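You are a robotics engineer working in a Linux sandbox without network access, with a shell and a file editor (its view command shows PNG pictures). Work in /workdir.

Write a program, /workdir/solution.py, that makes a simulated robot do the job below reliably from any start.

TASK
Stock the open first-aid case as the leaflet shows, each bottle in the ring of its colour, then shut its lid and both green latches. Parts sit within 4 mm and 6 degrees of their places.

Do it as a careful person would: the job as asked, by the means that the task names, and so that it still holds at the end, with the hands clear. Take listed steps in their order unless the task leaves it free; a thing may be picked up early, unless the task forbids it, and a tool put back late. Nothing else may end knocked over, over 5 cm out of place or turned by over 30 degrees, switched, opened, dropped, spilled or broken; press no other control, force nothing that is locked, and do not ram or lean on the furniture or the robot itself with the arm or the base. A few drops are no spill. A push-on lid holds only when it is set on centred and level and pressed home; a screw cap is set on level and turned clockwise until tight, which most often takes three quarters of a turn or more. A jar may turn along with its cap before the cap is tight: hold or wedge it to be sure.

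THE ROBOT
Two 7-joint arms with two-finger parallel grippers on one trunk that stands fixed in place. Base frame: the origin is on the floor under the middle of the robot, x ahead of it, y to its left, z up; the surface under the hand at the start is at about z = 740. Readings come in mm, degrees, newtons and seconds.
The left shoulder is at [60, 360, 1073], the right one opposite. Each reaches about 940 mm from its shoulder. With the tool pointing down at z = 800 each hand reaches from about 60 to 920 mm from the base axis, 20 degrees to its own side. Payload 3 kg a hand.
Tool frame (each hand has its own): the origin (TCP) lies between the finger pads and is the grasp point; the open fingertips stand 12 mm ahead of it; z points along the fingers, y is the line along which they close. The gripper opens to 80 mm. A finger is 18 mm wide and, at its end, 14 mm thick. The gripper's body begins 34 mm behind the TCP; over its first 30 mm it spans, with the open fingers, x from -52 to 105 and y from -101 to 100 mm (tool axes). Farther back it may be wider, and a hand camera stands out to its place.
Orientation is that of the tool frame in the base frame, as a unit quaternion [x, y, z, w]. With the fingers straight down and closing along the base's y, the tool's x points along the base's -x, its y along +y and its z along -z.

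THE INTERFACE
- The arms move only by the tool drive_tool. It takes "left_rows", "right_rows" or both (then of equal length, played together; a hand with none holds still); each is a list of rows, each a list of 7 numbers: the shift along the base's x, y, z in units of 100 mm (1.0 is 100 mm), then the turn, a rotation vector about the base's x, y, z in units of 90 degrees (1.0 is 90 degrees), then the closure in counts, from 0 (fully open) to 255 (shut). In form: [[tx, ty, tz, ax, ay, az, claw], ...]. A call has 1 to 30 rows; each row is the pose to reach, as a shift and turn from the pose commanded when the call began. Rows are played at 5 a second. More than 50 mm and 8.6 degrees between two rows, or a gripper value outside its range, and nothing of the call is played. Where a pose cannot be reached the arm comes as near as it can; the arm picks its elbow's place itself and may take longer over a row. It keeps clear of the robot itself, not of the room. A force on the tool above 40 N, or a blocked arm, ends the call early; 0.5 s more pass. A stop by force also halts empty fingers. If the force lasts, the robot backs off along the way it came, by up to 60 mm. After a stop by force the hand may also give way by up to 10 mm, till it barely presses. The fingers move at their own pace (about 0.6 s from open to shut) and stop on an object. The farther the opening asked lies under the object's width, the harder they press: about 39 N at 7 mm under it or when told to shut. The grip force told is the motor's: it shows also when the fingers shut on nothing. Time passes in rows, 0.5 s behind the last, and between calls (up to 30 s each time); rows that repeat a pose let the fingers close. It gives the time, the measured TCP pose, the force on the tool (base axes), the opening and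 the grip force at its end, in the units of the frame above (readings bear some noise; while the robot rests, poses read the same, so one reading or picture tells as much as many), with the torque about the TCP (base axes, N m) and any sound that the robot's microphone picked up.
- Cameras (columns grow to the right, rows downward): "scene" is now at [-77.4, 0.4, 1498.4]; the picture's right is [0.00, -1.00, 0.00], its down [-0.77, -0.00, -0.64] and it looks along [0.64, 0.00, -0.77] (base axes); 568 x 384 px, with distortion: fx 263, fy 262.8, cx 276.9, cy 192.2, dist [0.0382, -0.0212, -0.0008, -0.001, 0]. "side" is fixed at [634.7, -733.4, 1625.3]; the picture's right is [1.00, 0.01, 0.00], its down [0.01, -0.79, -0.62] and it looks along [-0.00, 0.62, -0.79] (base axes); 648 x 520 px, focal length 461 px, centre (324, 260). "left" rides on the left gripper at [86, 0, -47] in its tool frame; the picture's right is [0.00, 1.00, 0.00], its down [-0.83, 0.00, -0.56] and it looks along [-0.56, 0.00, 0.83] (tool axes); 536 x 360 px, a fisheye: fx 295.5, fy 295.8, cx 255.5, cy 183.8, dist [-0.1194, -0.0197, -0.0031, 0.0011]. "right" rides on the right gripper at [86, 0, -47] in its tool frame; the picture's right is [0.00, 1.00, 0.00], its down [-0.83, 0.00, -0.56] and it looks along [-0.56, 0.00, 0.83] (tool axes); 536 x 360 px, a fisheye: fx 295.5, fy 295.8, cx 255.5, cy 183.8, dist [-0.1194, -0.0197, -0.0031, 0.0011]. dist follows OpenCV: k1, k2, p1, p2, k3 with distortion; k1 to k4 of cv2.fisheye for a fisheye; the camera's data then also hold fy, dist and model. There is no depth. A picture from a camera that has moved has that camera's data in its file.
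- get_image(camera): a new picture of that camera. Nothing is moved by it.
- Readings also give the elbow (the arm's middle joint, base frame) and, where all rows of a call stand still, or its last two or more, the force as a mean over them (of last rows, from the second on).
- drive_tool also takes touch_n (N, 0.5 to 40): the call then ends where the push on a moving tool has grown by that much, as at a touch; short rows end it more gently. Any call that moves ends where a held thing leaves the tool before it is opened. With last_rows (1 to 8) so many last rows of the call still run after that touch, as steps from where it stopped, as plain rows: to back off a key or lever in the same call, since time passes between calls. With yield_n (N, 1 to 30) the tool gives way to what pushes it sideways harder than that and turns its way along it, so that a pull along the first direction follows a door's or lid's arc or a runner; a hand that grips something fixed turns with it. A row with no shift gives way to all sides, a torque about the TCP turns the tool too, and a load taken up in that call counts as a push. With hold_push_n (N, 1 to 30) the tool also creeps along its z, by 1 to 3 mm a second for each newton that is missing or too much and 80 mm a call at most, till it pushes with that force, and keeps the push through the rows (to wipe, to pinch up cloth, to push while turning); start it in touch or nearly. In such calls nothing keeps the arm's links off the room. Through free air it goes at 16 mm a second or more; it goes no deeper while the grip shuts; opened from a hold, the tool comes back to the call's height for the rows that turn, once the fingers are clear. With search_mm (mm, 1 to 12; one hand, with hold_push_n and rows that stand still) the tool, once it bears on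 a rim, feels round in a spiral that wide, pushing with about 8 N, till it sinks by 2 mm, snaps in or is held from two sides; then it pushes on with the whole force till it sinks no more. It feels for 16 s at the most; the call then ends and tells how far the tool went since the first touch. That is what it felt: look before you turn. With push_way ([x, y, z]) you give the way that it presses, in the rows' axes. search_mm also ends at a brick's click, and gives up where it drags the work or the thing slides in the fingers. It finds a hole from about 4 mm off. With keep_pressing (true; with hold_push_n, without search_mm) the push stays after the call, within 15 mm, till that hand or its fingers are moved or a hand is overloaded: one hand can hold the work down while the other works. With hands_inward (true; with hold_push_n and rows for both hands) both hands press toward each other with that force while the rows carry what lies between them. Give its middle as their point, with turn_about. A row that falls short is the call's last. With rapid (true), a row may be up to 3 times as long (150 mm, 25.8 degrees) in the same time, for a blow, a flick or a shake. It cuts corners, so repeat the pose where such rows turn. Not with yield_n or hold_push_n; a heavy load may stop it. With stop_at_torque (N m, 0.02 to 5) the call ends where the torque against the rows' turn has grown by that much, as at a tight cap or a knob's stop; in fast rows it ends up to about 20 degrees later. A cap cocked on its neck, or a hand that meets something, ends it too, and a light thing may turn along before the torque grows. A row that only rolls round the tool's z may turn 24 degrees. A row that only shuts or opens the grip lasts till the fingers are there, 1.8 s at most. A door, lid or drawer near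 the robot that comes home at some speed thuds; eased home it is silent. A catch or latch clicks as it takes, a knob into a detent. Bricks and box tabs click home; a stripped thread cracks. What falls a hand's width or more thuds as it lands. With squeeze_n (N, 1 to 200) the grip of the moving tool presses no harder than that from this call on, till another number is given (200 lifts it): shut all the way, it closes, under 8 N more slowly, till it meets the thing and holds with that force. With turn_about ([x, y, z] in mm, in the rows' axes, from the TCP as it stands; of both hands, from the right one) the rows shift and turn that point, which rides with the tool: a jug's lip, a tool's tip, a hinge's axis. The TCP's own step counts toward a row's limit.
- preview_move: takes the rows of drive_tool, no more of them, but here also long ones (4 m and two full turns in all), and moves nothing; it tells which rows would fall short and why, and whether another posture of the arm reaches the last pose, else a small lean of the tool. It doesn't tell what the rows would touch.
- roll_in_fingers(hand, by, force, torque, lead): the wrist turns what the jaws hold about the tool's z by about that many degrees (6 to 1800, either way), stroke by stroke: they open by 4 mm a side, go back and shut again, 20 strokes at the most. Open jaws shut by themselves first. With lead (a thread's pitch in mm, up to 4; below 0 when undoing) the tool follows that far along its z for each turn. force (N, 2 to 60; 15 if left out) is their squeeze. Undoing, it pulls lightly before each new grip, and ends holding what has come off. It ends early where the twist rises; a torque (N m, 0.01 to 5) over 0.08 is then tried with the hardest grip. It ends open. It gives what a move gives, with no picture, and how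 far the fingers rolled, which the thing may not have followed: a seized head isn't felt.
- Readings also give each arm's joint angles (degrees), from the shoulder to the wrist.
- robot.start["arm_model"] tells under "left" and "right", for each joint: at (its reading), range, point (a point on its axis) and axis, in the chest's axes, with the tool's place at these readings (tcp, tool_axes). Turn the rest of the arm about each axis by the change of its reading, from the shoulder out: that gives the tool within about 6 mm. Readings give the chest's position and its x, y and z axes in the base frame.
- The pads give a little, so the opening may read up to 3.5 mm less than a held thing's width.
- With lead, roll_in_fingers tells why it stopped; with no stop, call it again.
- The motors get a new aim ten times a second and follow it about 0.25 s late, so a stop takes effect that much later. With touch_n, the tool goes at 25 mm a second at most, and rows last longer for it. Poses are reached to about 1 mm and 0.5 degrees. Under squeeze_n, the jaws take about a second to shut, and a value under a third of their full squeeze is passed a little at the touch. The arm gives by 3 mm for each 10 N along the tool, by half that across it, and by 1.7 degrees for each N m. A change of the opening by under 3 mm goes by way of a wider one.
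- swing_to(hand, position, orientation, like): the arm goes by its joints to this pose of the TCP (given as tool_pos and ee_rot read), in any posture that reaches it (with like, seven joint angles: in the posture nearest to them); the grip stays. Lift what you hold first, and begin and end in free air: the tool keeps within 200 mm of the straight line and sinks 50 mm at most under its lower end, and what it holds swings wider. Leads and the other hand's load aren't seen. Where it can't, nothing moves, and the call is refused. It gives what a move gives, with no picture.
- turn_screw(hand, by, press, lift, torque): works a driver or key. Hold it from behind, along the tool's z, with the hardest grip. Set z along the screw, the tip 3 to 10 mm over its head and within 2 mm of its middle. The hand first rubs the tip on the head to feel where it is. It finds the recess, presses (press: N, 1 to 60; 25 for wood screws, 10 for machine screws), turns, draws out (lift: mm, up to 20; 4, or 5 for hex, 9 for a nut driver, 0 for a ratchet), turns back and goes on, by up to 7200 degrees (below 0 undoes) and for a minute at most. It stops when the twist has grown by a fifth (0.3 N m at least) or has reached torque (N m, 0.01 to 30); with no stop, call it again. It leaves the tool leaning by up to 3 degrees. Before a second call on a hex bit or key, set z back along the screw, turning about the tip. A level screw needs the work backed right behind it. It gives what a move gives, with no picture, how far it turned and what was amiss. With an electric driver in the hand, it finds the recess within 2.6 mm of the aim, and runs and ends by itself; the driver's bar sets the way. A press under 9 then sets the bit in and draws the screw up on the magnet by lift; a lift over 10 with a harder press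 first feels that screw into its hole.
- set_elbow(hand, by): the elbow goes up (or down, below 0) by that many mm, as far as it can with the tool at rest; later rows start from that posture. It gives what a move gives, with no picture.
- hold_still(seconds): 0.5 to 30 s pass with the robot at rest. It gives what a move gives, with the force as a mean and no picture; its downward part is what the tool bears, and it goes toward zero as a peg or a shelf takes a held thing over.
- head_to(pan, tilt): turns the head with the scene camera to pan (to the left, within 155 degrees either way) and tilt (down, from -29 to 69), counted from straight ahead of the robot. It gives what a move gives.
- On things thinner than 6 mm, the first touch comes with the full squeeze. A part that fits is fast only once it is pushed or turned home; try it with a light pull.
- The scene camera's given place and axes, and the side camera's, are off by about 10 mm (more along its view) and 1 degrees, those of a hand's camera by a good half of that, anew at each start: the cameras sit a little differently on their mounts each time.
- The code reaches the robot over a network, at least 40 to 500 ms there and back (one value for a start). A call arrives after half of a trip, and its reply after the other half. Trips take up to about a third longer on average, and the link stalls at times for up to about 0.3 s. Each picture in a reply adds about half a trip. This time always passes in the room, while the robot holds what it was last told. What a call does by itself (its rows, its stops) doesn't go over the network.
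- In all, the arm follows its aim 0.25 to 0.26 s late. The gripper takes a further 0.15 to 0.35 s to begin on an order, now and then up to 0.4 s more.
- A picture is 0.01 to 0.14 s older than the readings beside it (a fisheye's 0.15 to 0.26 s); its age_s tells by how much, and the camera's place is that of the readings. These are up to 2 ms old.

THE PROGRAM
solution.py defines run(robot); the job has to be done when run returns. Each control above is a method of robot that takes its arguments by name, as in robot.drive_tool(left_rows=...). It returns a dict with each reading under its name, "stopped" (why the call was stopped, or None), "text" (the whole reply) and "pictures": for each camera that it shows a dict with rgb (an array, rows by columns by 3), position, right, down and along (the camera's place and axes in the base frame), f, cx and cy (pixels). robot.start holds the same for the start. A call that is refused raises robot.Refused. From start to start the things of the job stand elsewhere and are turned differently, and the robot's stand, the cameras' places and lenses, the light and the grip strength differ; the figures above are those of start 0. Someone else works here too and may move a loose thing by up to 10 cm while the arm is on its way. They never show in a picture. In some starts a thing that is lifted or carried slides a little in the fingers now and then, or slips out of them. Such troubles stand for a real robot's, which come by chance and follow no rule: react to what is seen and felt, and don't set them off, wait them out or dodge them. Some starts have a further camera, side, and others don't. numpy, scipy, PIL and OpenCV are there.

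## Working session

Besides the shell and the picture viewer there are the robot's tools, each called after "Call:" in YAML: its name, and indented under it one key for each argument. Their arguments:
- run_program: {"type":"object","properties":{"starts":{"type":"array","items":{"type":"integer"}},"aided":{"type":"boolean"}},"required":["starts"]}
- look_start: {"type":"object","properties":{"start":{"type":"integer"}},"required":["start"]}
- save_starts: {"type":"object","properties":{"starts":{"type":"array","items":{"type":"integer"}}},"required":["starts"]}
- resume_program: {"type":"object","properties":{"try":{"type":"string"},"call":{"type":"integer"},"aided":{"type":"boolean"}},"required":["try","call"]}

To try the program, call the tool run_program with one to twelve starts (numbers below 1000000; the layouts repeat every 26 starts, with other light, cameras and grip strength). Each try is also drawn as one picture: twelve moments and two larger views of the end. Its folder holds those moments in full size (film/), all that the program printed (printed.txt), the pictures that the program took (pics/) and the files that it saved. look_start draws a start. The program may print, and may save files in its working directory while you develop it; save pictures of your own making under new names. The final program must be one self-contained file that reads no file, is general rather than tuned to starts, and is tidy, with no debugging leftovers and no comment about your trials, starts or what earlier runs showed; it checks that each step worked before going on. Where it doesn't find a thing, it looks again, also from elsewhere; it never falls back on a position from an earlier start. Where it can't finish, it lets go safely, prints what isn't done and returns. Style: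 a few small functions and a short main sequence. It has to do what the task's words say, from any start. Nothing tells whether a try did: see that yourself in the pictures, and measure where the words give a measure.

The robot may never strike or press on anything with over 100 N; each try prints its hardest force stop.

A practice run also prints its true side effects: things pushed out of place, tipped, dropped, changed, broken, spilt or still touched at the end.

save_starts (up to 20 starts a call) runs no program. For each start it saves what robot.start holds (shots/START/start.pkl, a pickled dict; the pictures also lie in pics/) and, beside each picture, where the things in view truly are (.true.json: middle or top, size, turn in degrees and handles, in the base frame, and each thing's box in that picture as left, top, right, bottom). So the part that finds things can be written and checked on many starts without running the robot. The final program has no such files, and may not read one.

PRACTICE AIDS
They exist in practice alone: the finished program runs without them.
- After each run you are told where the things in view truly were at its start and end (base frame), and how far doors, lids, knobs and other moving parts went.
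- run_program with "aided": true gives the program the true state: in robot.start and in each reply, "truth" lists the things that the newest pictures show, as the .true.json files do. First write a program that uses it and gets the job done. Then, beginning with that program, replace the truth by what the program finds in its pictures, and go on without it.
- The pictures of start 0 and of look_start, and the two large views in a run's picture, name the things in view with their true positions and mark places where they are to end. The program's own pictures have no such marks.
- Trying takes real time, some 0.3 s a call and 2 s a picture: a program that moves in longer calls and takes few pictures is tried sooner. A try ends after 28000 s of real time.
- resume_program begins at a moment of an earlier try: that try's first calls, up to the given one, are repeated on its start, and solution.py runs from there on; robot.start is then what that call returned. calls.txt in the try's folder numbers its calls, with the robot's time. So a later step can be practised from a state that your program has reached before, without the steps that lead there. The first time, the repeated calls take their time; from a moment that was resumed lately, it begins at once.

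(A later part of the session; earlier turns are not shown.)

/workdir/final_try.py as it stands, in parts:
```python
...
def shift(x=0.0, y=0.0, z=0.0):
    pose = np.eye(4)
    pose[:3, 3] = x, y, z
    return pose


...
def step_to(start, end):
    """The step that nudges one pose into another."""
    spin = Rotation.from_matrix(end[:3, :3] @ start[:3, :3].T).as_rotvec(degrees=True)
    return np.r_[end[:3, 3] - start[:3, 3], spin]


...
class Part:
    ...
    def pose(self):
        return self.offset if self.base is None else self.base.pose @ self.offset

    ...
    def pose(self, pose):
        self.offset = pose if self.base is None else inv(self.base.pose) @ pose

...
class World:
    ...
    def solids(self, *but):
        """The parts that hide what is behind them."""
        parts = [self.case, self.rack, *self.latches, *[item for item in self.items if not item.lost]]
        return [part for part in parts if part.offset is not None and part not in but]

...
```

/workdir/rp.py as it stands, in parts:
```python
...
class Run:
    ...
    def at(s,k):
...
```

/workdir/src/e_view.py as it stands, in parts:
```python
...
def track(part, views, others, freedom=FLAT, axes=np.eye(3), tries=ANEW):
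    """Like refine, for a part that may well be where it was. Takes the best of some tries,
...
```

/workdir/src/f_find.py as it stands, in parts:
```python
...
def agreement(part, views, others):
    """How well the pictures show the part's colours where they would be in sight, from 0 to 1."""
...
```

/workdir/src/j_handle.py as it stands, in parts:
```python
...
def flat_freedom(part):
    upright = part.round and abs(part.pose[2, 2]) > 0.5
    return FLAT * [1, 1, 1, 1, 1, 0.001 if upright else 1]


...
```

```bash
cd /workdir && grep -n -E "^(ANEW|STILL|LIKELY|FLAT|LOOSE)|ANEW.*=" src/e_view.py src/f_find.py | head; grep -h "^def track" -A22 src/*.py; grep -h "^def refine" -A8 src/*.py; cat > t18.py <<'E'
from rp import *
import dev;dev.log=lambda *a:None
for n in ('92','101','97','99','100','93'):
    R=Run('036_start'+n)
    for k,r in enumerate(R.rec):
        if r['tag'] in('insp','review') and 'wipes' in r['line']:
            w,it,V=R.at(k);o=w.solids(it);res=set();seat=it.host.pose@min((it.seat@t for t in it.twins),key=lambda s:norm(step_to(s,it.offset)))
            for a in product((-7,0,7),repeat=2):
                it.pose=seat@shift(*a);s=track(it,V,o,flat_freedom(it));res.add((round(s*agreement(it,V,o)**.5,2),round(s,2),*it.offset[:2,3].round()))
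            print(n,r['tag'],' '.join('%.2f/%.2f(%d,%d)'%x for x in {x[2:]:x for x in sorted(res)}.values()))
E
python t18.py
```

```text
src/e_view.py:111:FLAT, LOOSE = np.array([(6, 6, 0.01, 0.005, 0.005, 4), (5, 5, 5, 5, 5, 4)])
src/e_view.py:143:ANEW, LIKELY_STILL, STILL = [(0.04, 1, ()), (0, 1, (1, 0.4))], [(0.12, 0.03, ()), (0, 1, (1, 0.4))], [(0, 0.02, ())]
def track(part, views, others, freedom=FLAT, axes=np.eye(3), tries=ANEW):
    """Like refine, for a part that may well be where it was. Takes the best of some tries,
    each with a head start, a share of the freedom, and its scans."""
    first, fits = part.pose, []
    for bonus, leash, scans in tries:
        part.pose = first
        fits.append((refine(part, views, others, freedom * leash, axes, scans), bonus, part.pose))
    share, _, part.pose = max(fits, key=lambda fit: fit[0] + fit[1])
    return share


def pad_edges(outward=0.0):
    """Points on or beside the sharp edges of the open finger pads, and their directions, in the tool frame."""
    ends = np.array([[(8.6, 42, 10), (8.6, 48.5, 10)], [(8.6, 49.6, -4.5), (8.6, 49.5, 7)],
                     [(-8.6, 41, -5.3), (-8.6, 45.5, -5.45)]]) + np.array([[UP], [(0, 1, 0)], [-UP]]) * outward
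    ends = np.r_[ends, ends * [1, -1, 1]]
    return np.vstack([np.linspace(*pair, 10) for pair in ends]), np.repeat(unit(ends[:, 1] - ends[:, 0]), 10, axis=0)


def find_pads(views):
    """Shifts the camera on its hand till the dark finger pads fall where its pictures show them."""
    view, light = views[0], np.log(np.mean([view.rgb for view in views], axis=(0, 3)) + 10)
    steps = np.array(list(product(spread(-14, 14, 0.8), spread(-14, 14, 0.8), spread(-28, 28, 2)))) @ CAMERA[:3, :3].T
def refine(part, views, others, freedom=FLAT, axes=np.eye(3), scans=(1, 0.4)):
    """Moves the part till its edges lie on those in the pictures. Freedom tells about how far it may shift
    along and turn round each of the axes. Gives the share of its edges that were found."""
    freedom, first = np.kron(np.eye(2), axes) * freedom, part.centred
    for share in scans:
        scan(part, views, others, freedom * share)
    edges = [view.edges(part, others) for view in views]
    for reach in (3, 2, 1.5, 1.5):
        points, slopes, misses, weights = map(np.concatenate, zip(
92 insp 0.28/0.43(-2,-13) 0.39/0.51(-2,2) 0.43/0.57(-12,2) 0.48/0.61(-18,-12) 0.75/0.81(-18,2)
92 review 0.49/0.59(-10,-9) 0.51/0.66(-10,-14) 0.52/0.61(-10,9) 0.76/0.82(-10,1)
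101 insp 0.19/0.34(2,13) 0.23/0.43(-13,12) 0.32/0.43(2,-3) 0.37/0.46(-3,-3) 0.45/0.60(-13,-3) 0.51/0.66(-19,12) 0.83/0.88(-19,-3)
101 review 0.42/0.53(-5,-1) 0.53/0.63(-11,9) 0.81/0.87(-11,-1)
97 insp 0.40/0.52(-14,4) 0.42/0.56(-3,4) 0.43/0.54(-8,-13) 0.49/0.54(-8,0) 0.78/0.83(-8,4)
97 review 0.59/0.68(-8,9) 0.60/0.77(-8,-15) 0.84/0.90(-8,0)
99 insp 0.23/0.34(1,-9) 0.36/0.45(2,4) 0.41/0.51(-15,-9) 0.41/0.52(-15,-13) 0.71/0.76(-14,4)
99 review 0.50/0.59(-8,9) 0.54/0.70(-9,-16) 0.74/0.81(-8,-1)
100 insp 0.38/0.45(-12,0) 0.43/0.57(-4,0) 0.44/0.56(-14,0) 0.78/0.83(-9,0)
100 review 0.54/0.69(-8,16) 0.57/0.73(-10,-16) 0.80/0.86(-9,0)
93 insp 0.21/0.31(-14,-7) 0.31/0.41(-19,0) 0.39/0.51(-14,0) 0.42/0.54(-3,0) 0.46/0.53(-9,-7) 0.76/0.80(-9,0)
93 review 0.44/0.56(-14,0) 0.56/0.73(-9,-15) 0.57/0.66(-9,-7) 0.57/0.66(-9,8) 0.82/0.88(-9,0)
```

```bash
cd /workdir && wc -l src/*.py && grep -n "def " src/j_handle.py src/k_stock.py
```

```text
    93 src/a_geometry.py
   290 src/b_parts.py
    92 src/c_kin.py
   210 src/d_arm.py
   198 src/e_view.py
   173 src/f_find.py
   293 src/g_plan.py
   306 src/h_world.py
   105 src/i_way.py
   453 src/j_handle.py
   162 src/k_stock.py
   105 src/l_shut.py
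    77 src/m_main.py
  2557 total
src/j_handle.py:8:def flat_freedom(part):
src/j_handle.py:13:def spot(world, part, views, tries=ANEW, enough=0.2):
src/j_handle.py:15:    def fit(aside, bonus):
src/j_handle.py:34:def in_sight(world, part, view):
src/j_handle.py:39:def watch_table(world, view, *but):
src/j_handle.py:50:def watch_hosts(world, item, views, tries=ANEW):
src/j_handle.py:59:def fit_load(world, arm, views, far=False):
src/j_handle.py:80:def holds(arm, width):
src/j_handle.py:84:def come_to(world, arm, part, grip, approach):
src/j_handle.py:100:def take_hold(world, arm, item, grip):
src/j_handle.py:118:def pick_up(world, arm, item, grip, approach):
src/j_handle.py:129:def entry_height(space, item, goal):
src/j_handle.py:136:def side_poses(world, arm):
src/j_handle.py:142:    def worth(pose):
src/j_handle.py:155:def side_views(world, arm):
src/j_handle.py:175:def watch_load(world, arm, tries=STILL):
src/j_handle.py:199:def show_load(world, arm):
src/j_handle.py:218:def way_off(arm, tare):
src/j_handle.py:228:def feel_down(arm, goal, entry):
src/j_handle.py:244:def insert(world, arm, berth):
src/j_handle.py:248:    def over(height):
src/j_handle.py:270:def let_go(world, arm, base, offset):
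src/j_handle.py:278:def inspect(world, item, views):
src/j_handle.py:293:def put_in(world, arm, approach):
src/j_handle.py:309:def spare_spots(world, arm, item, lies, taken, for_other):
src/j_handle.py:325:def set_aside(world, arm, taken=(), for_other=False):
src/j_handle.py:344:def plan_meeting(spaces, tools):
src/j_handle.py:358:def plan_handover(world, giver):
src/j_handle.py:376:def hand_over(world, giver, grip, pose, postures):
src/j_handle.py:398:def slide_case(world, goal, arm, approach):
src/j_handle.py:412:def plan_drag(space, item, goal):
src/j_handle.py:432:def drag(world, arm, item, step):
src/k_stock.py:3:def seek_case(world):
src/k_stock.py:18:def sights_round(world, arm, point, aside):
src/k_stock.py:28:def seek(world, items):
src/k_stock.py:50:def fetch(world, items, choice):
src/k_stock.py:64:def make_way(world, suits, fixed=()):
src/k_stock.py:79:def near_seat(item):
src/k_stock.py:84:def shove_steps(world, item):
src/k_stock.py:100:def shove(world, items):
src/k_stock.py:105:def review(world):
src/k_stock.py:121:def deliver(world, arm, waiting):
src/k_stock.py:139:def get_at(world, items):
src/k_stock.py:147:def advance(world, waiting):
```

```bash
cd /workdir && cat src/j_handle.py
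```

```text
# ---------------------------------------------------------------- handling one item

IN_HAND = np.array([4, 0.3, 4, 0.4, 4, 0.4])
MEETING_GAP = 150
SLIDES = list(product((0, 6, 12, 18, -6, -12, -18), (0, 8, -8, 16, -16)))


def flat_freedom(part):
    upright = part.round and abs(part.pose[2, 2]) > 0.5
    return FLAT * [1, 1, 1, 1, 1, 0.001 if upright else 1]


def spot(world, part, views, tries=ANEW, enough=0.2):
    """Measures anew a part that rests on something. Tells whether it is still about where it was."""
    def fit(aside, bonus):
        guess, others = world.stand_in(part)
        guess.pose = shift(*aside) @ part.pose
        share = track(guess, views, others, flat_freedom(part), tries=tries)
        return share * agreement(guess, views, others) ** 0.5 * bonus, guess.pose

    if not views:
        return False
    fits = [fit((0, 0), 1)]
    if fits[0][0] < (0.33 if part is world.case else 0.45) and tries is not STILL:
        fits += [fit(aside, 0.7) for aside in product((-10, 0, 10), repeat=2) if any(aside)]
    score, pose = max(fits, key=lambda fit: fit[0])
    before = part.pose  # log
    if score >= enough:
        part.pose = pose
    log("spot", part, views, score, step_to(before, pose))
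    return score >= enough


def in_sight(world, part, view):
    """Whether a picture should show a good deal of a part."""
    return len(view.edges(part, world.solids(part) + [world.lid])[0]) > min(0.6 * len(part.shape.rims), 60)


def watch_table(world, view, *but):
    """Marks as lost the items on the table that a picture should show and doesn't."""
    for item in world.items:
        if not item.lost and item.base is None and item not in but and norm(view.eye - item.middle) < 350:
            if in_sight(world, item, view):
                score = agreement(item, [view], world.solids(item) + [world.lid])
                if score < 0.3:
                    log("watch", item, [view], score)
                item.lost = score < 0.05


def watch_hosts(world, item, views, tries=ANEW):
    """Measures anew what an item is to go into."""
    for host in dict.fromkeys([world.case, item.host]):
        if any(in_sight(world, host, view) for view in views):
            if not spot(world, host, views, tries if host is world.case else STILL) and tries is not STILL:
                world.case.lost = True
                raise Trouble(f"the {host.name} is not where it was")


def fit_load(world, arm, views, far=False):
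    """The share of the held item's edges that the pictures show, and its pose: sought near where it was,
    or as far as it may have slid and turned in the fingers. The fewer edges show, the more a new pose has to gain."""
    item, others, axes = arm.held, world.solids(arm.held), arm.pose[:3, :3]
    starts, fits = [item.pose], []
    if far:
        hunt = Hunt(views, item.shape, others)
        starts += hunt.guesses(item.centred, (20, 0, 20, 0, 25, 0), axes, 3)
        starts += [arm.pose @ shift(*axes[2] * [-sunk, 0, -sunk]) @ turn(y=turned) @ item.offset for sunk, turned in SLIDES]
    for start in starts:
        guess = copy(item)
        guess.pose = start
        share, gap = track(guess, views, others, IN_HAND, axes), item.gap_to(guess.pose)
        count = sum(len(view.edges(guess, others)[0]) for view in views)
        doubt = min(gap / 5, 1) * 1.4 / np.sqrt(count + 1) + min(gap / 400, 0.08)
        fits.append((share - doubt + (hunt.gain(guess.pose) if far else 0), share - min(gap / 80, 0.08), guess.pose))
    _, share, pose = max(fits, key=lambda fit: fit[0])
    log("load", item, views, fits[0][1], share, step_to(item.offset, inv(arm.pose) @ pose))
    return share, pose


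def holds(arm, width):
    return abs(arm.width + 1 - width) < min(4, width * 0.6)


def come_to(world, arm, part, grip, approach):
    """Brings the tool to a grip on a part, looking at the part on the way in."""
    travel(world.space(arm), approach.postures[0])
    planned = part.centred
    for step in approach.shifts:
        arm.move(shift(*step) @ part.pose @ grip, pace=5, rest=1, touch_n=5)
        view = arm.look()
        part.lost = not spot(world, part, [view])
        watch_table(world, view, part)
        if part.lost or norm(step_to(planned, part.centred)) > 7:
            raise Trouble(f"the {part.name} is not where it was")
    part.lost = bool(arm.drive(part.pose @ grip, pace=3, rest=2, touch_n=4))
    if part.lost:
        raise Trouble(f"the fingers did not get to the {part.name}")


def take_hold(world, arm, item, grip):
    """Shuts the fingers on an item, and notes how it sits in them. Tells whether they have it."""
    arm.jaws(0)
    view = arm.look()
    if not holds(arm, grip.width):
        log("missed", item, [view], arm.width)
        arm.jaws(pick_opening(grip.width))
        return False
    seen = inv(arm.pose) @ item.pose
    meant = min((inv(twin @ grip.pose) for twin in item.twins), key=lambda pose: norm(step_to(pose, seen)))
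    item.pose = arm.pose @ nudged(meant, step_to(meant, seen) * [1, 0, 1, 0, 1, 0])
    item.imprint, arm.held = view.imprint(item, world.solids(item)), item
    item.put_on(arm)
    item.width, item.seated, item.doubted, item.tries, item.shoves = grip.width, False, False, 0, 0
    log("grip", item, [view], arm.width, step_to(meant, seen), len(item.imprint[0]))
    return True


def pick_up(world, arm, item, grip, approach):
    arm.jaws(pick_opening(grip.width))
    come_to(world, arm, item, approach.twin @ grip.pose, approach)
    item.lost = not take_hold(world, arm, item, grip)
    if item.lost:
        raise Trouble(f"the fingers missed the {item.name}")
    first, *rest = [shift(*step) @ arm.aim for step in approach.shifts[::-1]]
    arm.move(first, pace=4)
    arm.move(*rest, pace=10)


def entry_height(space, item, goal):
    """How far above a pose an item that is lowered first comes close to anything."""
    near = space.points[space.tree.query_ball_point(moved(goal, item.shape.middle), norm(item.shape.size) / 2 + 70)]
    return next((height for height in range(90, 0, -2)
                 if item.shape.distance(moved(inv(shift(z=height) @ goal), near)).min() < 3.2), 0)


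def side_poses(world, arm):
    """The poses from which the other arm's camera would see a held item from its side, best first."""
    item, helper = arm.held, arm.other
    screens = [Part("hand", hand_shape(item.width), arm.pose), world.case, *world.latches]
    rims = moved(item.pose, item.shape.rims[::4, :3])

    def worth(pose):
        eye, along = (pose @ helper.mount)[:3, [3, 2]].T
        clear = ~np.any([part.hides(eye, rims) for part in screens], axis=0) * (1 - world.lid.hides(eye, rims) / 2)
        broadside = abs(unit(eye - item.middle) @ arm.pose[:3, 1])
        return clear.mean() * broadside * (angle(along, item.middle - eye) < 22) * 300 / norm(eye - item.middle)

    toward = np.degrees(np.arctan2(*(item.middle - helper.chain.shoulder)[1::-1]))
    poses = [helper.looking(item.middle, toward + aside, dip, distance)
             for distance, dip, aside in product((280, 340, 400), (45, 32), range(-100, 101, 20))]
    rated = [(worth(helper.pose) * 1.5, helper.pose)] + [(worth(pose), pose) for pose in poses]
    return [pose for value, pose in sorted(rated, key=lambda pair: -pair[0]) if value > 0.06]


def side_views(world, arm):
    """A picture of what an arm holds, taken by the other arm and lined up on the case; none if there is no way to."""
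    helper, known = arm.other, world.case.pose
    try:
        go_to(world.space(helper), side_poses(world, arm))
    except Trouble:
        return []
    view = helper.look()
    if in_sight(world, world.case, view):
        world.case.lost = not spot(world, world.case, [view], enough=0.12)
        log("side", arm.held, [view], step_to(known, world.case.pose))
        if world.case.lost:
            raise Trouble("the case is not where it was")
        if world.case.gap_to(known) < 4:
            view.tool = known @ inv(world.case.pose) @ view.tool
        if world.case.gap_to(known) < (4 if arm.held is world.tray else 12):
            world.case.pose = known
    return [view]


def watch_load(world, arm, tries=STILL):
    """Measures the held item's hosts, and how it sits in the fingers. The other arm looks too if the item
    seems to have slid, is too thin to tell, or hides the case."""
    item, views, hides = arm.held, [arm.look()], arm.held is world.tray
    if not holds(arm, item.width):
        raise Trouble(f"the {item.name} has slipped out")
    if not hides:
        watch_hosts(world, item, views, tries)
    if item.width < 5:
        views = []
    else:
        share, pose = fit_load(world, arm, views)
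        if share > 0.5 and item.gap_to(pose) < 1.5:
            item.pose = pose if len(item.imprint[0]) > 600 else item.pose
            if hides and tries is not STILL:
                side_views(world, arm)
            return
    sides = side_views(world, arm)
    share, pose = fit_load(world, arm, views + sides, far=True) if views + sides else (0, item.pose)
    if share > 0.3:
        item.pose, item.imprint = pose, None
        item.imprint = views and views[0].imprint(item, world.solids(item))


def show_load(world, arm):
    """Holds an item up in free air, and measures from several sides how it sits in the fingers."""
    item, helper = arm.held, arm.other
    item.doubted = False
    go_to(world.space(arm), [shift(x, -80 * arm.mirror, TABLE + height) @ downward(yaw)
                             for height, x, yaw in product((280, 360, 440), (450, 550), (0, 25, -25))])
    views = [arm.look()]
    with suppress(Trouble):
        for _ in range(2):
            go_to(world.space(helper), [pose for pose in side_poses(world, arm)
                                        if all(norm((pose - view.tool)[:3, 3]) > 140 for view in views)])
            views.append(helper.look())
    item.imprint = None
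    share, pose = fit_load(world, arm, views, far=True)
    if share > 0.3:
        item.pose = pose
    item.imprint = views[0].imprint(item, world.solids(item)) if item.width >= 5 else None


def way_off(arm, tare):
    """Presses the held item a little on what it has met, and gives a small level step away from that."""
    arm.drive(shift(z=-0.8) @ arm.aim, rest=1)
    force, torque = arm.weigh() - tare
    foot = UP * (arm.held.skin[:, 2].min() - arm.pose[2, 3]) / 1000
    away = force - np.cross(UP, torque - np.cross(foot, force)) / 0.08
    log("met", arm.held, [], (inv(arm.held.host.pose) @ arm.held.pose)[:3, 3], *[row @ arm.held.host.pose[:3, :3] for row in (force, torque * 10, away)])
    return np.r_[unit(away[:2]) * 0.7, 0, 0, 0, np.clip(torque[2] * 4, -0.2, 0.2)] * (norm(force) > 0.5)


def feel_down(arm, goal, entry):
    """Lowers the tool toward a goal, slowly round the height of entry. Where the held item meets
    something it is eased off that. Gives how far aside the goal was moved for it."""
    tare, aside = arm.weigh(), np.zeros(6)
    for _ in range(5):
        end, height = nudged(goal, aside), (arm.aim - goal)[2, 3]
        if not arm.drive(shift(z=np.clip(entry - 9, 0, max(height - 5, 0))) @ end, pace=0.6, touch_n=1.6):
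            arm.drive(end, pace=2, rest=1, touch_n=3)
        height = (arm.pose - goal)[2, 3]
        if height < 3.5 or not holds(arm, arm.held.width):
            break
        aside += way_off(arm, tare)
        arm.move(shift(z=height + 2) @ end, shift(z=height + 2) @ nudged(goal, aside), pace=1, rest=4)
    return aside


def insert(world, arm, berth):
    """Lowers the held item into its host, till the pictures show it where it can be let go, or else well inside."""
    item, planned, aside = arm.held, arm.held.offset, np.zeros(6)

    def over(height):
        return shift(z=height) @ nudged(item.host.pose @ berth @ inv(item.offset), aside)

    watch_load(world, arm, LIKELY_STILL)
    entry = entry_height(world.space(arm), item, item.host.pose @ berth)
    for slack in (0, 0, entry - 7, entry - 7):
        release = release_height(world.space(arm), item, item.width, item.host.pose @ berth @ inv(item.offset))
        if not release or norm(step_to(planned, item.offset)[3:]) > 5:
            raise Trouble(f"the grip on the {item.name} no longer suits")
        top, end = max(entry, release[0]), release[0] or -1
        arm.move(over(top + 4), pace=5, rest=2, touch_n=3)
        watch_load(world, arm)
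        arm.move(over(top + 3), pace=1, rest=3, touch_n=3)
        aside += feel_down(arm, over(end), entry - end)
        watch_load(world, arm)
        log("down", item, [], entry, end, aside, (arm.pose - over(end))[2, 3], item.gap_to(over(end) @ item.offset))
        if (item.skin - moved(over(release[0]) @ item.offset, item.shape.skin))[:, 2].max() < max(slack - release[0], 5):
            return
        arm.move(shift(z=4) @ arm.aim, pace=2)
    raise Trouble(f"the {item.name} does not go in")


def let_go(world, arm, base, offset):
    """Opens the fingers as far as there is room, and lifts them clear. The item comes to rest at an offset in a base."""
    item, space = arm.held, world.space(arm)
    item.base, item.offset, arm.held = base, offset, None
    arm.jaws(item.width + next((more for more in (14, 8) if space.with_hand(item.width + more).hand_room(arm.pose) > 2.5), RELEASE))
    arm.move(shift(z=30) @ arm.aim, pace=4)


def inspect(world, item, views):
    """Measures an item that should rest in its host: level on its seat, or else higher or tilted.
    It is lost if it is not about there."""
    others, seat, fits = world.solids(item), item.pose, []
    for height, freedom, bonus in [(0, flat_freedom(item), 0.15), *[(height, LOOSE, 0) for height in range(0, 25, 6)]]:
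        item.pose = shift(z=height) @ seat
        fits.append((track(item, views, others, freedom) + bonus, item.pose))
        if fits[0][0] > 0.7:
            break
    share, item.pose = max(fits, key=lambda fit: fit[0])
    item.lost = share < 0.4 or agreement(item, views, others) < 0.1
    item.check_seat()
    log("insp", item, views, fits[0][0] - 0.15, share, step_to(inv(item.host.pose) @ seat, item.offset), item.miss(), agreement(item, views, others))


def put_in(world, arm, approach):
    """Takes the held item to its seat, and looks at how it sits there."""
    item = arm.held
    item.tries += 1
    travel(world.space(arm), approach.postures[0])
    insert(world, arm, approach.twin)
    let_go(world, arm, item.host, approach.twin)
    views = [arm.look()]
    arm.move(shift(z=45) @ arm.aim, pace=12)
    views.append(arm.look())
    watch_hosts(world, item, views)
    inspect(world, item, views)
    if item.seated:
        item.offset = approach.twin


def spare_spots(world, arm, item, lies, taken, for_other):
    """Free spots on the table well within an arm's reach, the roomiest and nearest first, each
    with those of some ways to lie for which it has room."""
    spots = table_grid([(260, -500), (820, 560)], cell=20).reshape(-1, 3)
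    things = cKDTree(np.vstack([world.space(arm, item).points[::3], *taken])[:, :2])
    rooms = things.query(spots[:, :2])[0] - np.median(item.shape.size) / 2
    reaches = norm((spots - arm.chain.shoulder)[:, :2], axis=1)
    costs = norm(spots - item.middle, axis=1) / 8 - np.minimum(rooms, 40 + item.shape.size.max() / 2) + np.maximum(reaches - 680, 0)
    costs += for_other * np.maximum(norm((spots - arm.other.chain.shoulder)[:, :2], axis=1) - 650, 0)
    fit = (rooms > 10) & (reaches > 300) & (reaches < 770) & world.on_table(spots, item.shape.size.max() / 2 + 40)
    for spot in spots[fit][np.argsort(costs[fit])]:
        roomy = [lie for lie in lies if things.query((moved(lie, item.shape.rims[::3, :3]) + spot)[:, :2])[0].min() > 10]
        if roomy:
            yield shift(*spot), roomy


def set_aside(world, arm, taken=(), for_other=False):
    """Sets the held item down on a free spot of the table, upright if the grip allows. The spot is off some points
    that are taken, and may have to suit the other arm too."""
    item, space, hanging = arm.held, world.space(arm), downward() @ arm.held.offset
    height = max(-moved(hanging, item.shape.skin)[:, 2].min(), 12.5)
    lies = stances(item, item.grip) or [twin @ shift(z=height) @ hanging for twin in ROUND]
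    for frame, roomy in islice(spare_spots(world, arm, item, lies, taken, for_other), 25):
        approach = plan_place(space, item, item.grip, frame, roomy)
        if approach:
            travel(space, approach.postures[0])
            watch_load(world, arm)
            pose = frame @ approach.twin @ item.grip.pose
            if not arm.drive(shift(z=6) @ pose, pace=5, touch_n=4):
                arm.drive(shift(z=-2) @ pose, pace=1.5, touch_n=3)
            let_go(world, arm, None, frame @ approach.twin)
            return
    raise Trouble(f"there is no free spot for the {item.name}")


def plan_meeting(spaces, tools):
    """The cost for two arms to come straight ahead to two tool poses, and the postures that they start from."""
    cost, paths = 0, []
    for space, tool in zip(spaces, tools):
        back = tool @ shift(z=-MEETING_GAP)
        starts = best_postures(space, back) if min(space.hand_room(tool), space.hand_room(back)) >= AMPLE else []
        paths.append(space.arm.chain.follow(starts[0][1], tool) if starts else None)
        if paths[-1] is None or space.link_room(paths[-1]).min() < 10:
            return np.inf, None
        cost += space.arm.awkwardness(paths[-1]).max() + (tool[2, 3] - TABLE) / 200
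    room = min(space.beside(other[-1]).link_room(own[0])[0] for space, own, other in zip(spaces, paths, paths[::-1]))
    return cost if room > 12 else np.inf, [path[0] for path in paths]


def plan_handover(world, giver):
    """The grip that the other hand is to take on a held item, the item's pose for that, and the arms' postures before."""
    item, chance = giver.held, giver.chance
    spaces = world.space(giver), world.space(giver.other, item)
    grips = [grip._replace(cost=grip.cost + plan_place(spaces[1], item, grip, item.host.pose, item.berths, 30).cost)
             for grip in islice(second_grips(spaces[1], item, item.grip), 30)]
    meetings = []
    for grip in sorted(grips, key=lambda grip: grip.cost)[:4] * 600:
        place = chance.uniform((380, -150, TABLE + 180), (620, 150, TABLE + 450))
        pose = posed(Rotation.random(None, chance).as_matrix(), place)
        tools = pose @ item.grip.pose, pose @ grip.pose
        if all(tool[2, 2] < 0.15 and tool[1, 2] * space.arm.mirror > 0.2 for space, tool in zip(spaces, tools)):
            cost, postures = plan_meeting(spaces, tools)
            meetings += [(cost + grip.cost, grip, pose, postures)] if cost < HOPELESS else []
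    log("meet", item, [], len(grips), len(meetings), min([meeting[0] for meeting in meetings], default=0))
    return min(meetings, key=lambda meeting: meeting[0])[1:] if meetings else None


def hand_over(world, giver, grip, pose, postures):
    """Passes the held item to the other hand."""
    item, taker, views = giver.held, giver.other, []
    taker.jaws(pick_opening(grip.width))
    travel(world.space(giver), postures[0])
    giver.move(pose @ item.grip.pose, pace=15)
    travel(world.space(taker), postures[1])
    for back in (MEETING_GAP, 60):
        taker.move(item.pose @ grip.pose @ shift(z=-back), pace=8, touch_n=5)
        views.append(taker.look())
    share, pose = fit_load(world, giver, views + [giver.look()], far=item.shape.size.min() > 5)
    item.pose, opening = pose if share > 0.3 else item.pose, pick_opening(item.width)
    leaver = taker
    if holds(giver, item.width) and not taker.drive(item.pose @ grip.pose @ shift(z=-30), item.pose @ grip.pose, pace=3, rest=2, touch_n=4):
        if take_hold(world, taker, item, grip):
            giver.held, leaver, item.doubted = None, giver, True
            giver.jaws(opening)
    leaver.move(leaver.aim @ shift(z=-MEETING_GAP), pace=8)
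    if leaver is taker:
        raise Trouble(f"the {item.name} did not change hands")


def slide_case(world, goal, arm, approach):
    """Pinches the case's front wall and slides it over the table."""
    arm.jaws(WALL_OPENING)
    come_to(world, arm, world.case, approach.twin, approach)
    arm.jaws(0)
    world.case.put_on(arm)
    stopped = arm.drive(*[pose @ approach.twin for pose in slide_path(world.case.pose, goal)], pace=5, rest=2, touch_n=25)
    world.case.put_on(None)
    log("slid", world.case, [], arm.width, stopped)
    arm.jaws(WALL_OPENING)
    arm.move(shift(z=90) @ arm.aim, pace=8)
    world.case.lost = not spot(world, world.case, [arm.look()])


def plan_drag(space, item, goal):
    """The approach by which a fingertip can press on an item and follow it to a goal, and the opening for that."""
    shape = item.shape
    tops = shape.skin[shape.normals @ item.pose[2, :3] > 0.98]
    spots = np.array([tops[near].mean(0) for near in cKDTree(tops).query_ball_point(tops[::len(tops) // 24 + 1], 12)])
    middle = shape.middle + item.pose[2, :3] * shape.size / 2
    for points, opening, pitch in [([middle], 0, 0), (spots, 0, 0), (spots, 80, 0), (spots, 0, 20), (spots, 0, 40)]:
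        hand, options = space.with_hand(opening), []
        for point, twin in product(moved(item.pose, points), ROUND):
            pose = shift(*point) @ twin @ downward(0, pitch) @ shift(0, opening * 0.58, -12)
            pose = shift(z=point[2] + 3 - lowest(hand.fingers, pose)) @ pose
            room = min(hand.hand_room(pose), hand.hand_room(goal @ inv(item.pose) @ pose))
            if room > 3.5 and hand.clears(moved(inv(pose), item.skin)):
                options.append((tightness(room) + norm(point - item.middle) / 15, pose, inv(item.pose) @ pose))
        approach = best_approach(hand, hand, options, lambda _: [(0, [UP * 60]), (1, [UP * 25])], HOPELESS)
        if approach:
            break
    return approach, opening


def drag(world, arm, item, step):
    """Presses a fingertip on an item and draws it along by a step. Tells whether there was a way to."""
    motion = nudged(item.centred, step) @ inv(item.centred)
    approach, opening = plan_drag(world.space(arm, item), item, motion @ item.pose)
    if approach:
        park(world, arm.other)
        arm.jaws(opening)
        item.shoves += 1
        come_to(world, arm, item, approach.twin, approach)
        arm.drive(shift(z=-6) @ arm.aim, pace=0.7, touch_n=3)
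        stopped = arm.drive(motion @ shift(z=-2) @ arm.pose, pace=max(norm(step) / 15, 1), rest=2)
        log("drag", item, [], step, stopped)
        item.nudge(step)
        arm.move(shift(*approach.shifts[0]) @ arm.aim, pace=8)
        views = [arm.look()]
        if item.base:
            watch_hosts(world, item, views)
        item.lost = not spot(world, item, views)
        item.check_seat()
    return bool(approach)
```

```bash
cd /workdir && cat src/k_stock.py src/m_main.py && cat t18.py && cat final.py
```

```text
# ---------------------------------------------------------------- stocking the case

def seek_case(world):
    """Finds the case again, with what is in it, from new sides each time."""
    case, aside = world.case, (0, 35, -35)[world.case.searches % 3]
    views = [view for arm in world.arms if not arm.held for view in looks_at(world, arm, [
        (case.middle, (yaw + aside) * arm.mirror, 68, 500) for yaw in (-40, 25, 90)])]
    case.searches += 1
    if views:
        last, colours, found = case.pose, ColourMap(views, case.middle[:2] + [[-330], [330]]), []
        for case.pose in [last, *colours.guesses(world.kit_shape(), np.eye(4), yaw_of(last) + np.arange(-48, 49, 4), world.on_table, 3)]:
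            found.append((rating(case, views, world.solids(case), FLAT * 2), case.pose))
        score, pose = max(found, key=lambda guess: guess[0])
        case.pose, case.lost = (pose, False) if score > 0.2 else (last, True)
        log("seek", case, views, score, step_to(last, pose))


def sights_round(world, arm, point, aside):
    """Four sights of a point from as many sides, where nothing of the case hides it."""
    toward = np.degrees(np.arctan2(*(point - arm.chain.shoulder)[1::-1]))
    sights = [(point, toward + aside + yaw, dip, 330) for yaw, dip in zip(range(-110, 111, 10), cycle((55, 66, 78)))]
    eyes = [(arm.looking(*sight) @ arm.mount)[:3, 3] for sight in sights]
    sights = [sight for sight, eye in zip(sights, eyes)
              if not any(part.hides(eye, point[None] + UP * 20)[0] for part in (world.case, world.lid))] or sights
    return [sights[index] for index in np.unique(np.linspace(0, len(sights) - 1, 4).astype(int))]


def seek(world, items):
    """Looks for lost items: first where they last were, then all over the table; from new sides each time."""
    for item in [item for item in items if item.offset is not None]:
        centre = np.r_[item.middle[:2], TABLE + 25]
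        arm = world.arms_for(centre)[0]
        views = looks_at(world, arm, sights_round(world, arm, centre, (0, 25, -25)[item.searches % 3]))
        if world.in_case(centre, 40):
            spot(world, world.case, views)
        if views:
            locate(world, item, views, centre)
    if any(item.lost for item in items):
        aside = (40, -40, 0)[items[0].searches % 3]
        views = [view for arm in world.arms for view in looks_at(world, arm, table_sights(arm, aside))]
        colours = ColourMap(views, WORKTOP, [world.case, world.lid])
        if world.rack.offset is None:
            find_rack(world, colours, 0.25)
        find_items(world, colours, [item for item in items if item.lost], False, 0.15)
        log("sweep", items[0], views, [item.name for item in items if item.lost])
    for item in items:
        item.searches = (item.searches + 1) * item.lost


def fetch(world, items, choice):
    """Picks up the first of some items that there is a way to by a choice of grips. Tells whether there was one."""
    for bound, rank, item in product((HOPELESS,) if choice is any_grips else (18, 45), (0, 1), items):
        arm = world.arms_for(item.middle)[rank]
        space = world.space(arm, item)
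        plan = plan_fetch(space, item, *choice(space, item), choice is direct_grips, bound)
        if plan:
            log("plan", item, [], arm.side, choice.__name__[:-6], plan[1].cost, plan[0].pose[:3, 3])
            park(world, arm.other)
            pick_up(world, arm, item, *plan)
            return True
    return False


def make_way(world, suits, fixed=()):
    """Slides the case to a stand that suits, or sets aside a thing that keeps it from that."""
    plan = suits and plan_way(world, suits, fixed)
    if plan:
        in_the_way, goal, arm, approach = plan
        log("way", world.case, [], [item.name for item in in_the_way], step_to(world.case.pose, goal))
        if not in_the_way:
            park(world, arm.other)
            slide_case(world, goal, arm, approach)
        elif fetch(world, in_the_way, proper_grips):
            own = moved(inv(world.case.pose), np.vstack([world.case.skin, world.lid.skin])[::20])
            set_aside(world, world.carrier(), [moved(pose, own) for pose in slide_path(world.case.pose, goal)])
    return bool(plan)


def near_seat(item):
    """Whether an item is a pack that only needs to be drawn onto its seat."""
    return item.shape in (CARTON, WIPES) and item.base is item.host and item.tilt < 4 and item.offset[2, 3] < 7 and item.miss()[0] < 25


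def shove_steps(world, item):
    """The steps by which an item that lies flat may be drawn: onto its seat, into the middle of the case, or nearer the robot."""
    upright = abs(item.pose[2, :3]) > 0.99
    if item.round or item.shoves > 3 or item.skin[:, 2].min() > TABLE + 7 or not upright.any() or item.shape.size[~upright].min() < 25:
        return []
    if near_seat(item):
        return [min((step_to(item.pose, item.host.pose @ item.seat @ twin) for twin in item.twins), key=norm) * [1, 1, 0, 0, 0, 1]]
    if item.base:
        steps = [-world.case.pose[:3, 0] * np.clip(moved(inv(world.case.pose), item.middle)[0], -40, 40)]
    else:
        inward = unit((world.arms_for(item.middle)[0].chain.shoulder - item.middle) * [1, 1, 0])
        steps = [unit((world.case.middle - item.middle) * [1, 1, 0]) * 45] + [moved(turn(z=yaw), inward) * 45 for yaw in (0, 35, -35)]
    tree, body = world.space(world.arms[0], item).tree, item.skin[item.skin[:, 2] > item.skin[:, 2].min() + 2.5]
    return [np.r_[step, 0, 0, 0] for step in steps if norm(step) > 10 and tree.query(body + step)[0].min() > (0 if item.base else 6)][:2]


def shove(world, items):
    """Draws the first of some items that can be to a better place. Tells whether there was one."""
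    return any(drag(world, arm, item, step) for item in items for step in shove_steps(world, item) for arm in world.arms_for(item.middle))


def review(world):
    """Looks into the case from above with both hands, and measures it and the items in sight anew."""
    views = [view for arm in world.arms for view in looks_at(world, arm, [
        (world.case.middle, yaw_of(world.case.pose) + 90 + 35 * arm.mirror, 78, 350)])]
    world.case.lost = not spot(world, world.case, views)
    if world.case.lost:
        raise Trouble("the case is not where it was")
    for item in world.items:
        if item.seated and any(in_sight(world, item, view) for view in views):
            guess, others = world.stand_in(item)
            score = track(guess, views, others, flat_freedom(item)) * agreement(guess, views, others) ** 0.5
            log("review", item, views, score, guess.miss())
            if score < 0.2 or guess.miss()[0] > (3.2 if near_seat(item) else 6):
                item.pose, item.seated, item.lost = guess.pose, False, score < 0.2 or not near_seat(item)


def deliver(world, arm, waiting):
    """Puts the held item in if its turn has come and the grip suits. Else it is set aside for a better grip,
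    or changes hands if it cannot be stood up."""
    item = arm.held
    if item.doubted:
        park(world, arm.other)
        show_load(world, arm)
    park(world, arm.other)
    approach = item in waiting and item.tries < 2 and plan_place(world.space(arm), item, item.grip, item.host.pose, item.berths)
    handover = not approach and not stances(item, item.grip) and plan_handover(world, arm)
    if approach:
        put_in(world, arm, approach)
    elif handover:
        hand_over(world, arm, *handover)
    else:
        set_aside(world, arm, for_other=item in waiting and not can_place(world, arm, item))


def get_at(world, items):
    """Does the simplest thing that brings one of some items nearer to its seat. Tells whether there was any."""
    return (shove(world, filter(near_seat, items)) or fetch(world, items, direct_grips)
            or make_way(world, seat_test(world, items), items) or fetch(world, items, proper_grips)
            or fetch(world, [item for item in items if item.tilt > 10], any_grips) or shove(world, items)
            or make_way(world, access_test(world, items) or top_test(world, items), items) or fetch(world, items, any_grips))


def advance(world, waiting):
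    """Takes one step toward stocking some waiting items. What lies astray in the case comes first."""
    lost, found = [item for item in world.items if item.lost], [item for item in waiting if not item.lost]
    astray = [item for item in found if item.base]
    if world.carrier():
        deliver(world, world.carrier(), waiting)
    elif any(item.searches == 0 for item in lost):
        seek(world, lost)
    elif not (get_at(world, astray) or get_at(world, [item for item in found if item not in astray])):
        for item in found:
            item.lost = True
        seek(world, lost + found)
        if not any(item.seated for item in waiting):
            raise Trouble(f"the {waiting[0].name} cannot be found or got at")


# ---------------------------------------------------------------- the job

def regroup(world):
    """After trouble: notes what has left the fingers, lifts the hands a little and looks round."""
    for arm in world.arms:
        if arm.held and not holds(arm, arm.held.width):
            arm.held.put_on(None)
            arm.held.lost, arm.held = True, None
        elif arm.held:
            arm.held.doubted = True
        if arm.pose[2, 3] < TABLE + 200:
            ways = lifts(world.space(arm), arm.posture)
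            arm.drive(arm.chain.tool(ways[1][1][-1]) if ways[1:] else shift(z=25) @ arm.pose, pace=5, touch_n=10)
            watch_table(world, arm.look())


def undone(world):
    """What is still to do, in words."""
    return ([f"placing the {item.name}" for item in world.items if not item.seated]
            + ["shutting the lid"] * (world.lid_angle > 2)
            + [f"shutting the {('left', 'right')[index]} latch" for index in world.open_latches()])


def take_step(world):
    """Does the next thing: stocking in the leaflet's order, then the lid, then the latches."""
    waiting = next(filter(None, ([item for item in step if not item.seated] for step in world.steps)), None)
    if world.case.lost:
        seek_case(world)
    elif waiting:
        advance(world, waiting)
        upcoming = next((item for item in world.items if not item.seated), None)
        if upcoming not in waiting and upcoming in (world.tray, None):
            review(world)
        if upcoming is None:
            look_at_case(world)
    else:
        if world.lid_angle <= 2:
            shut_latch(world, min(world.open_latches(), key=lambda index: world.pressed[index]))
        elif can_shut(world) or not make_way(world, lambda: can_shut(world)):
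            lower_lid(world)
        look_at_case(world)


def work(world):
    """Takes step after step till all is done, or too many have brought nothing."""
    fewest, idle = np.inf, 0
    while undone(world) and idle < 24:
        fewest, idle = (len(undone(world)), 0) if len(undone(world)) < fewest else (fewest, idle + 1)
        try:
            take_step(world)
        except Trouble as trouble:
            log("TROUBLE", world.case, [], str(trouble))
            idle += 1
            regroup(world)


def withdraw(world):
    """Sets down what is still held, and takes both hands away."""
    for arm in sorted(world.arms, key=lambda arm: bool(arm.held)):
        if arm.held:
            set_aside(world, arm)
        park(world, arm)


def run(robot):
    world = World(robot)
    log("world", world, [])
    try:
        take_stock(world, meet_the_case(world))
        log("stock", world.case, [], [item.name for item in world.items if item.lost], world.lid_angle)
        work(world)
        withdraw(world)
    except Trouble as trouble:
        print("Stopped:", trouble)
    print("Not done: " + ", ".join(undone(world)) if undone(world) else "The case is stocked and latched.")


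from rp import *
import dev;dev.log=lambda *a:None
for n in ('92','101','97','99','100','93'):
    R=Run('036_start'+n)
    for k,r in enumerate(R.rec):
        if r['tag'] in('insp','review') and 'wipes' in r['line']:
            w,it,V=R.at(k);o=w.solids(it);res=set();seat=it.host.pose@min((it.seat@t for t in it.twins),key=lambda s:norm(step_to(s,it.offset)))
            for a in product((-7,0,7),repeat=2):
                it.pose=seat@shift(*a);s=track(it,V,o,flat_freedom(it));res.add((round(s*agreement(it,V,o)**.5,2),round(s,2),*it.offset[:2,3].round()))
            print(n,r['tag'],' '.join('%.2f/%.2f(%d,%d)'%x for x in {x[2:]:x for x in sorted(res)}.values()))
import glob,re,sys,subprocess
s=''.join(open(f).read() for f in sorted(glob.glob('src/*.py')))
s=s.replace("""                score = agreement(item, [view], world.solids(item) + [world.lid])
                if score < 0.3:
                    log("watch", item, [view], score)
                item.lost = score < 0.05
""","""                item.lost = agreement(item, [view], world.solids(item) + [world.lid]) < 0.05
""")
s=s.replace("stopped = arm.drive(*[pose @ approach.twin","arm.drive(*[pose @ approach.twin").replace("stopped = arm.drive(motion","arm.drive(motion")
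s=''.join(l for l in s.splitlines(True) if not re.match(r'\s*log\(',l) and not l.rstrip().endswith('# log'))
s=s.rstrip('\n')+'\n'
out=sys.argv[1] if sys.argv[1:] else 'solution.py'
open(out,'w').write(s);compile(s,out,'exec')
print(len(s.splitlines()),'lines',subprocess.run(['python','-m','pyflakes',out],capture_output=True,text=True))
```

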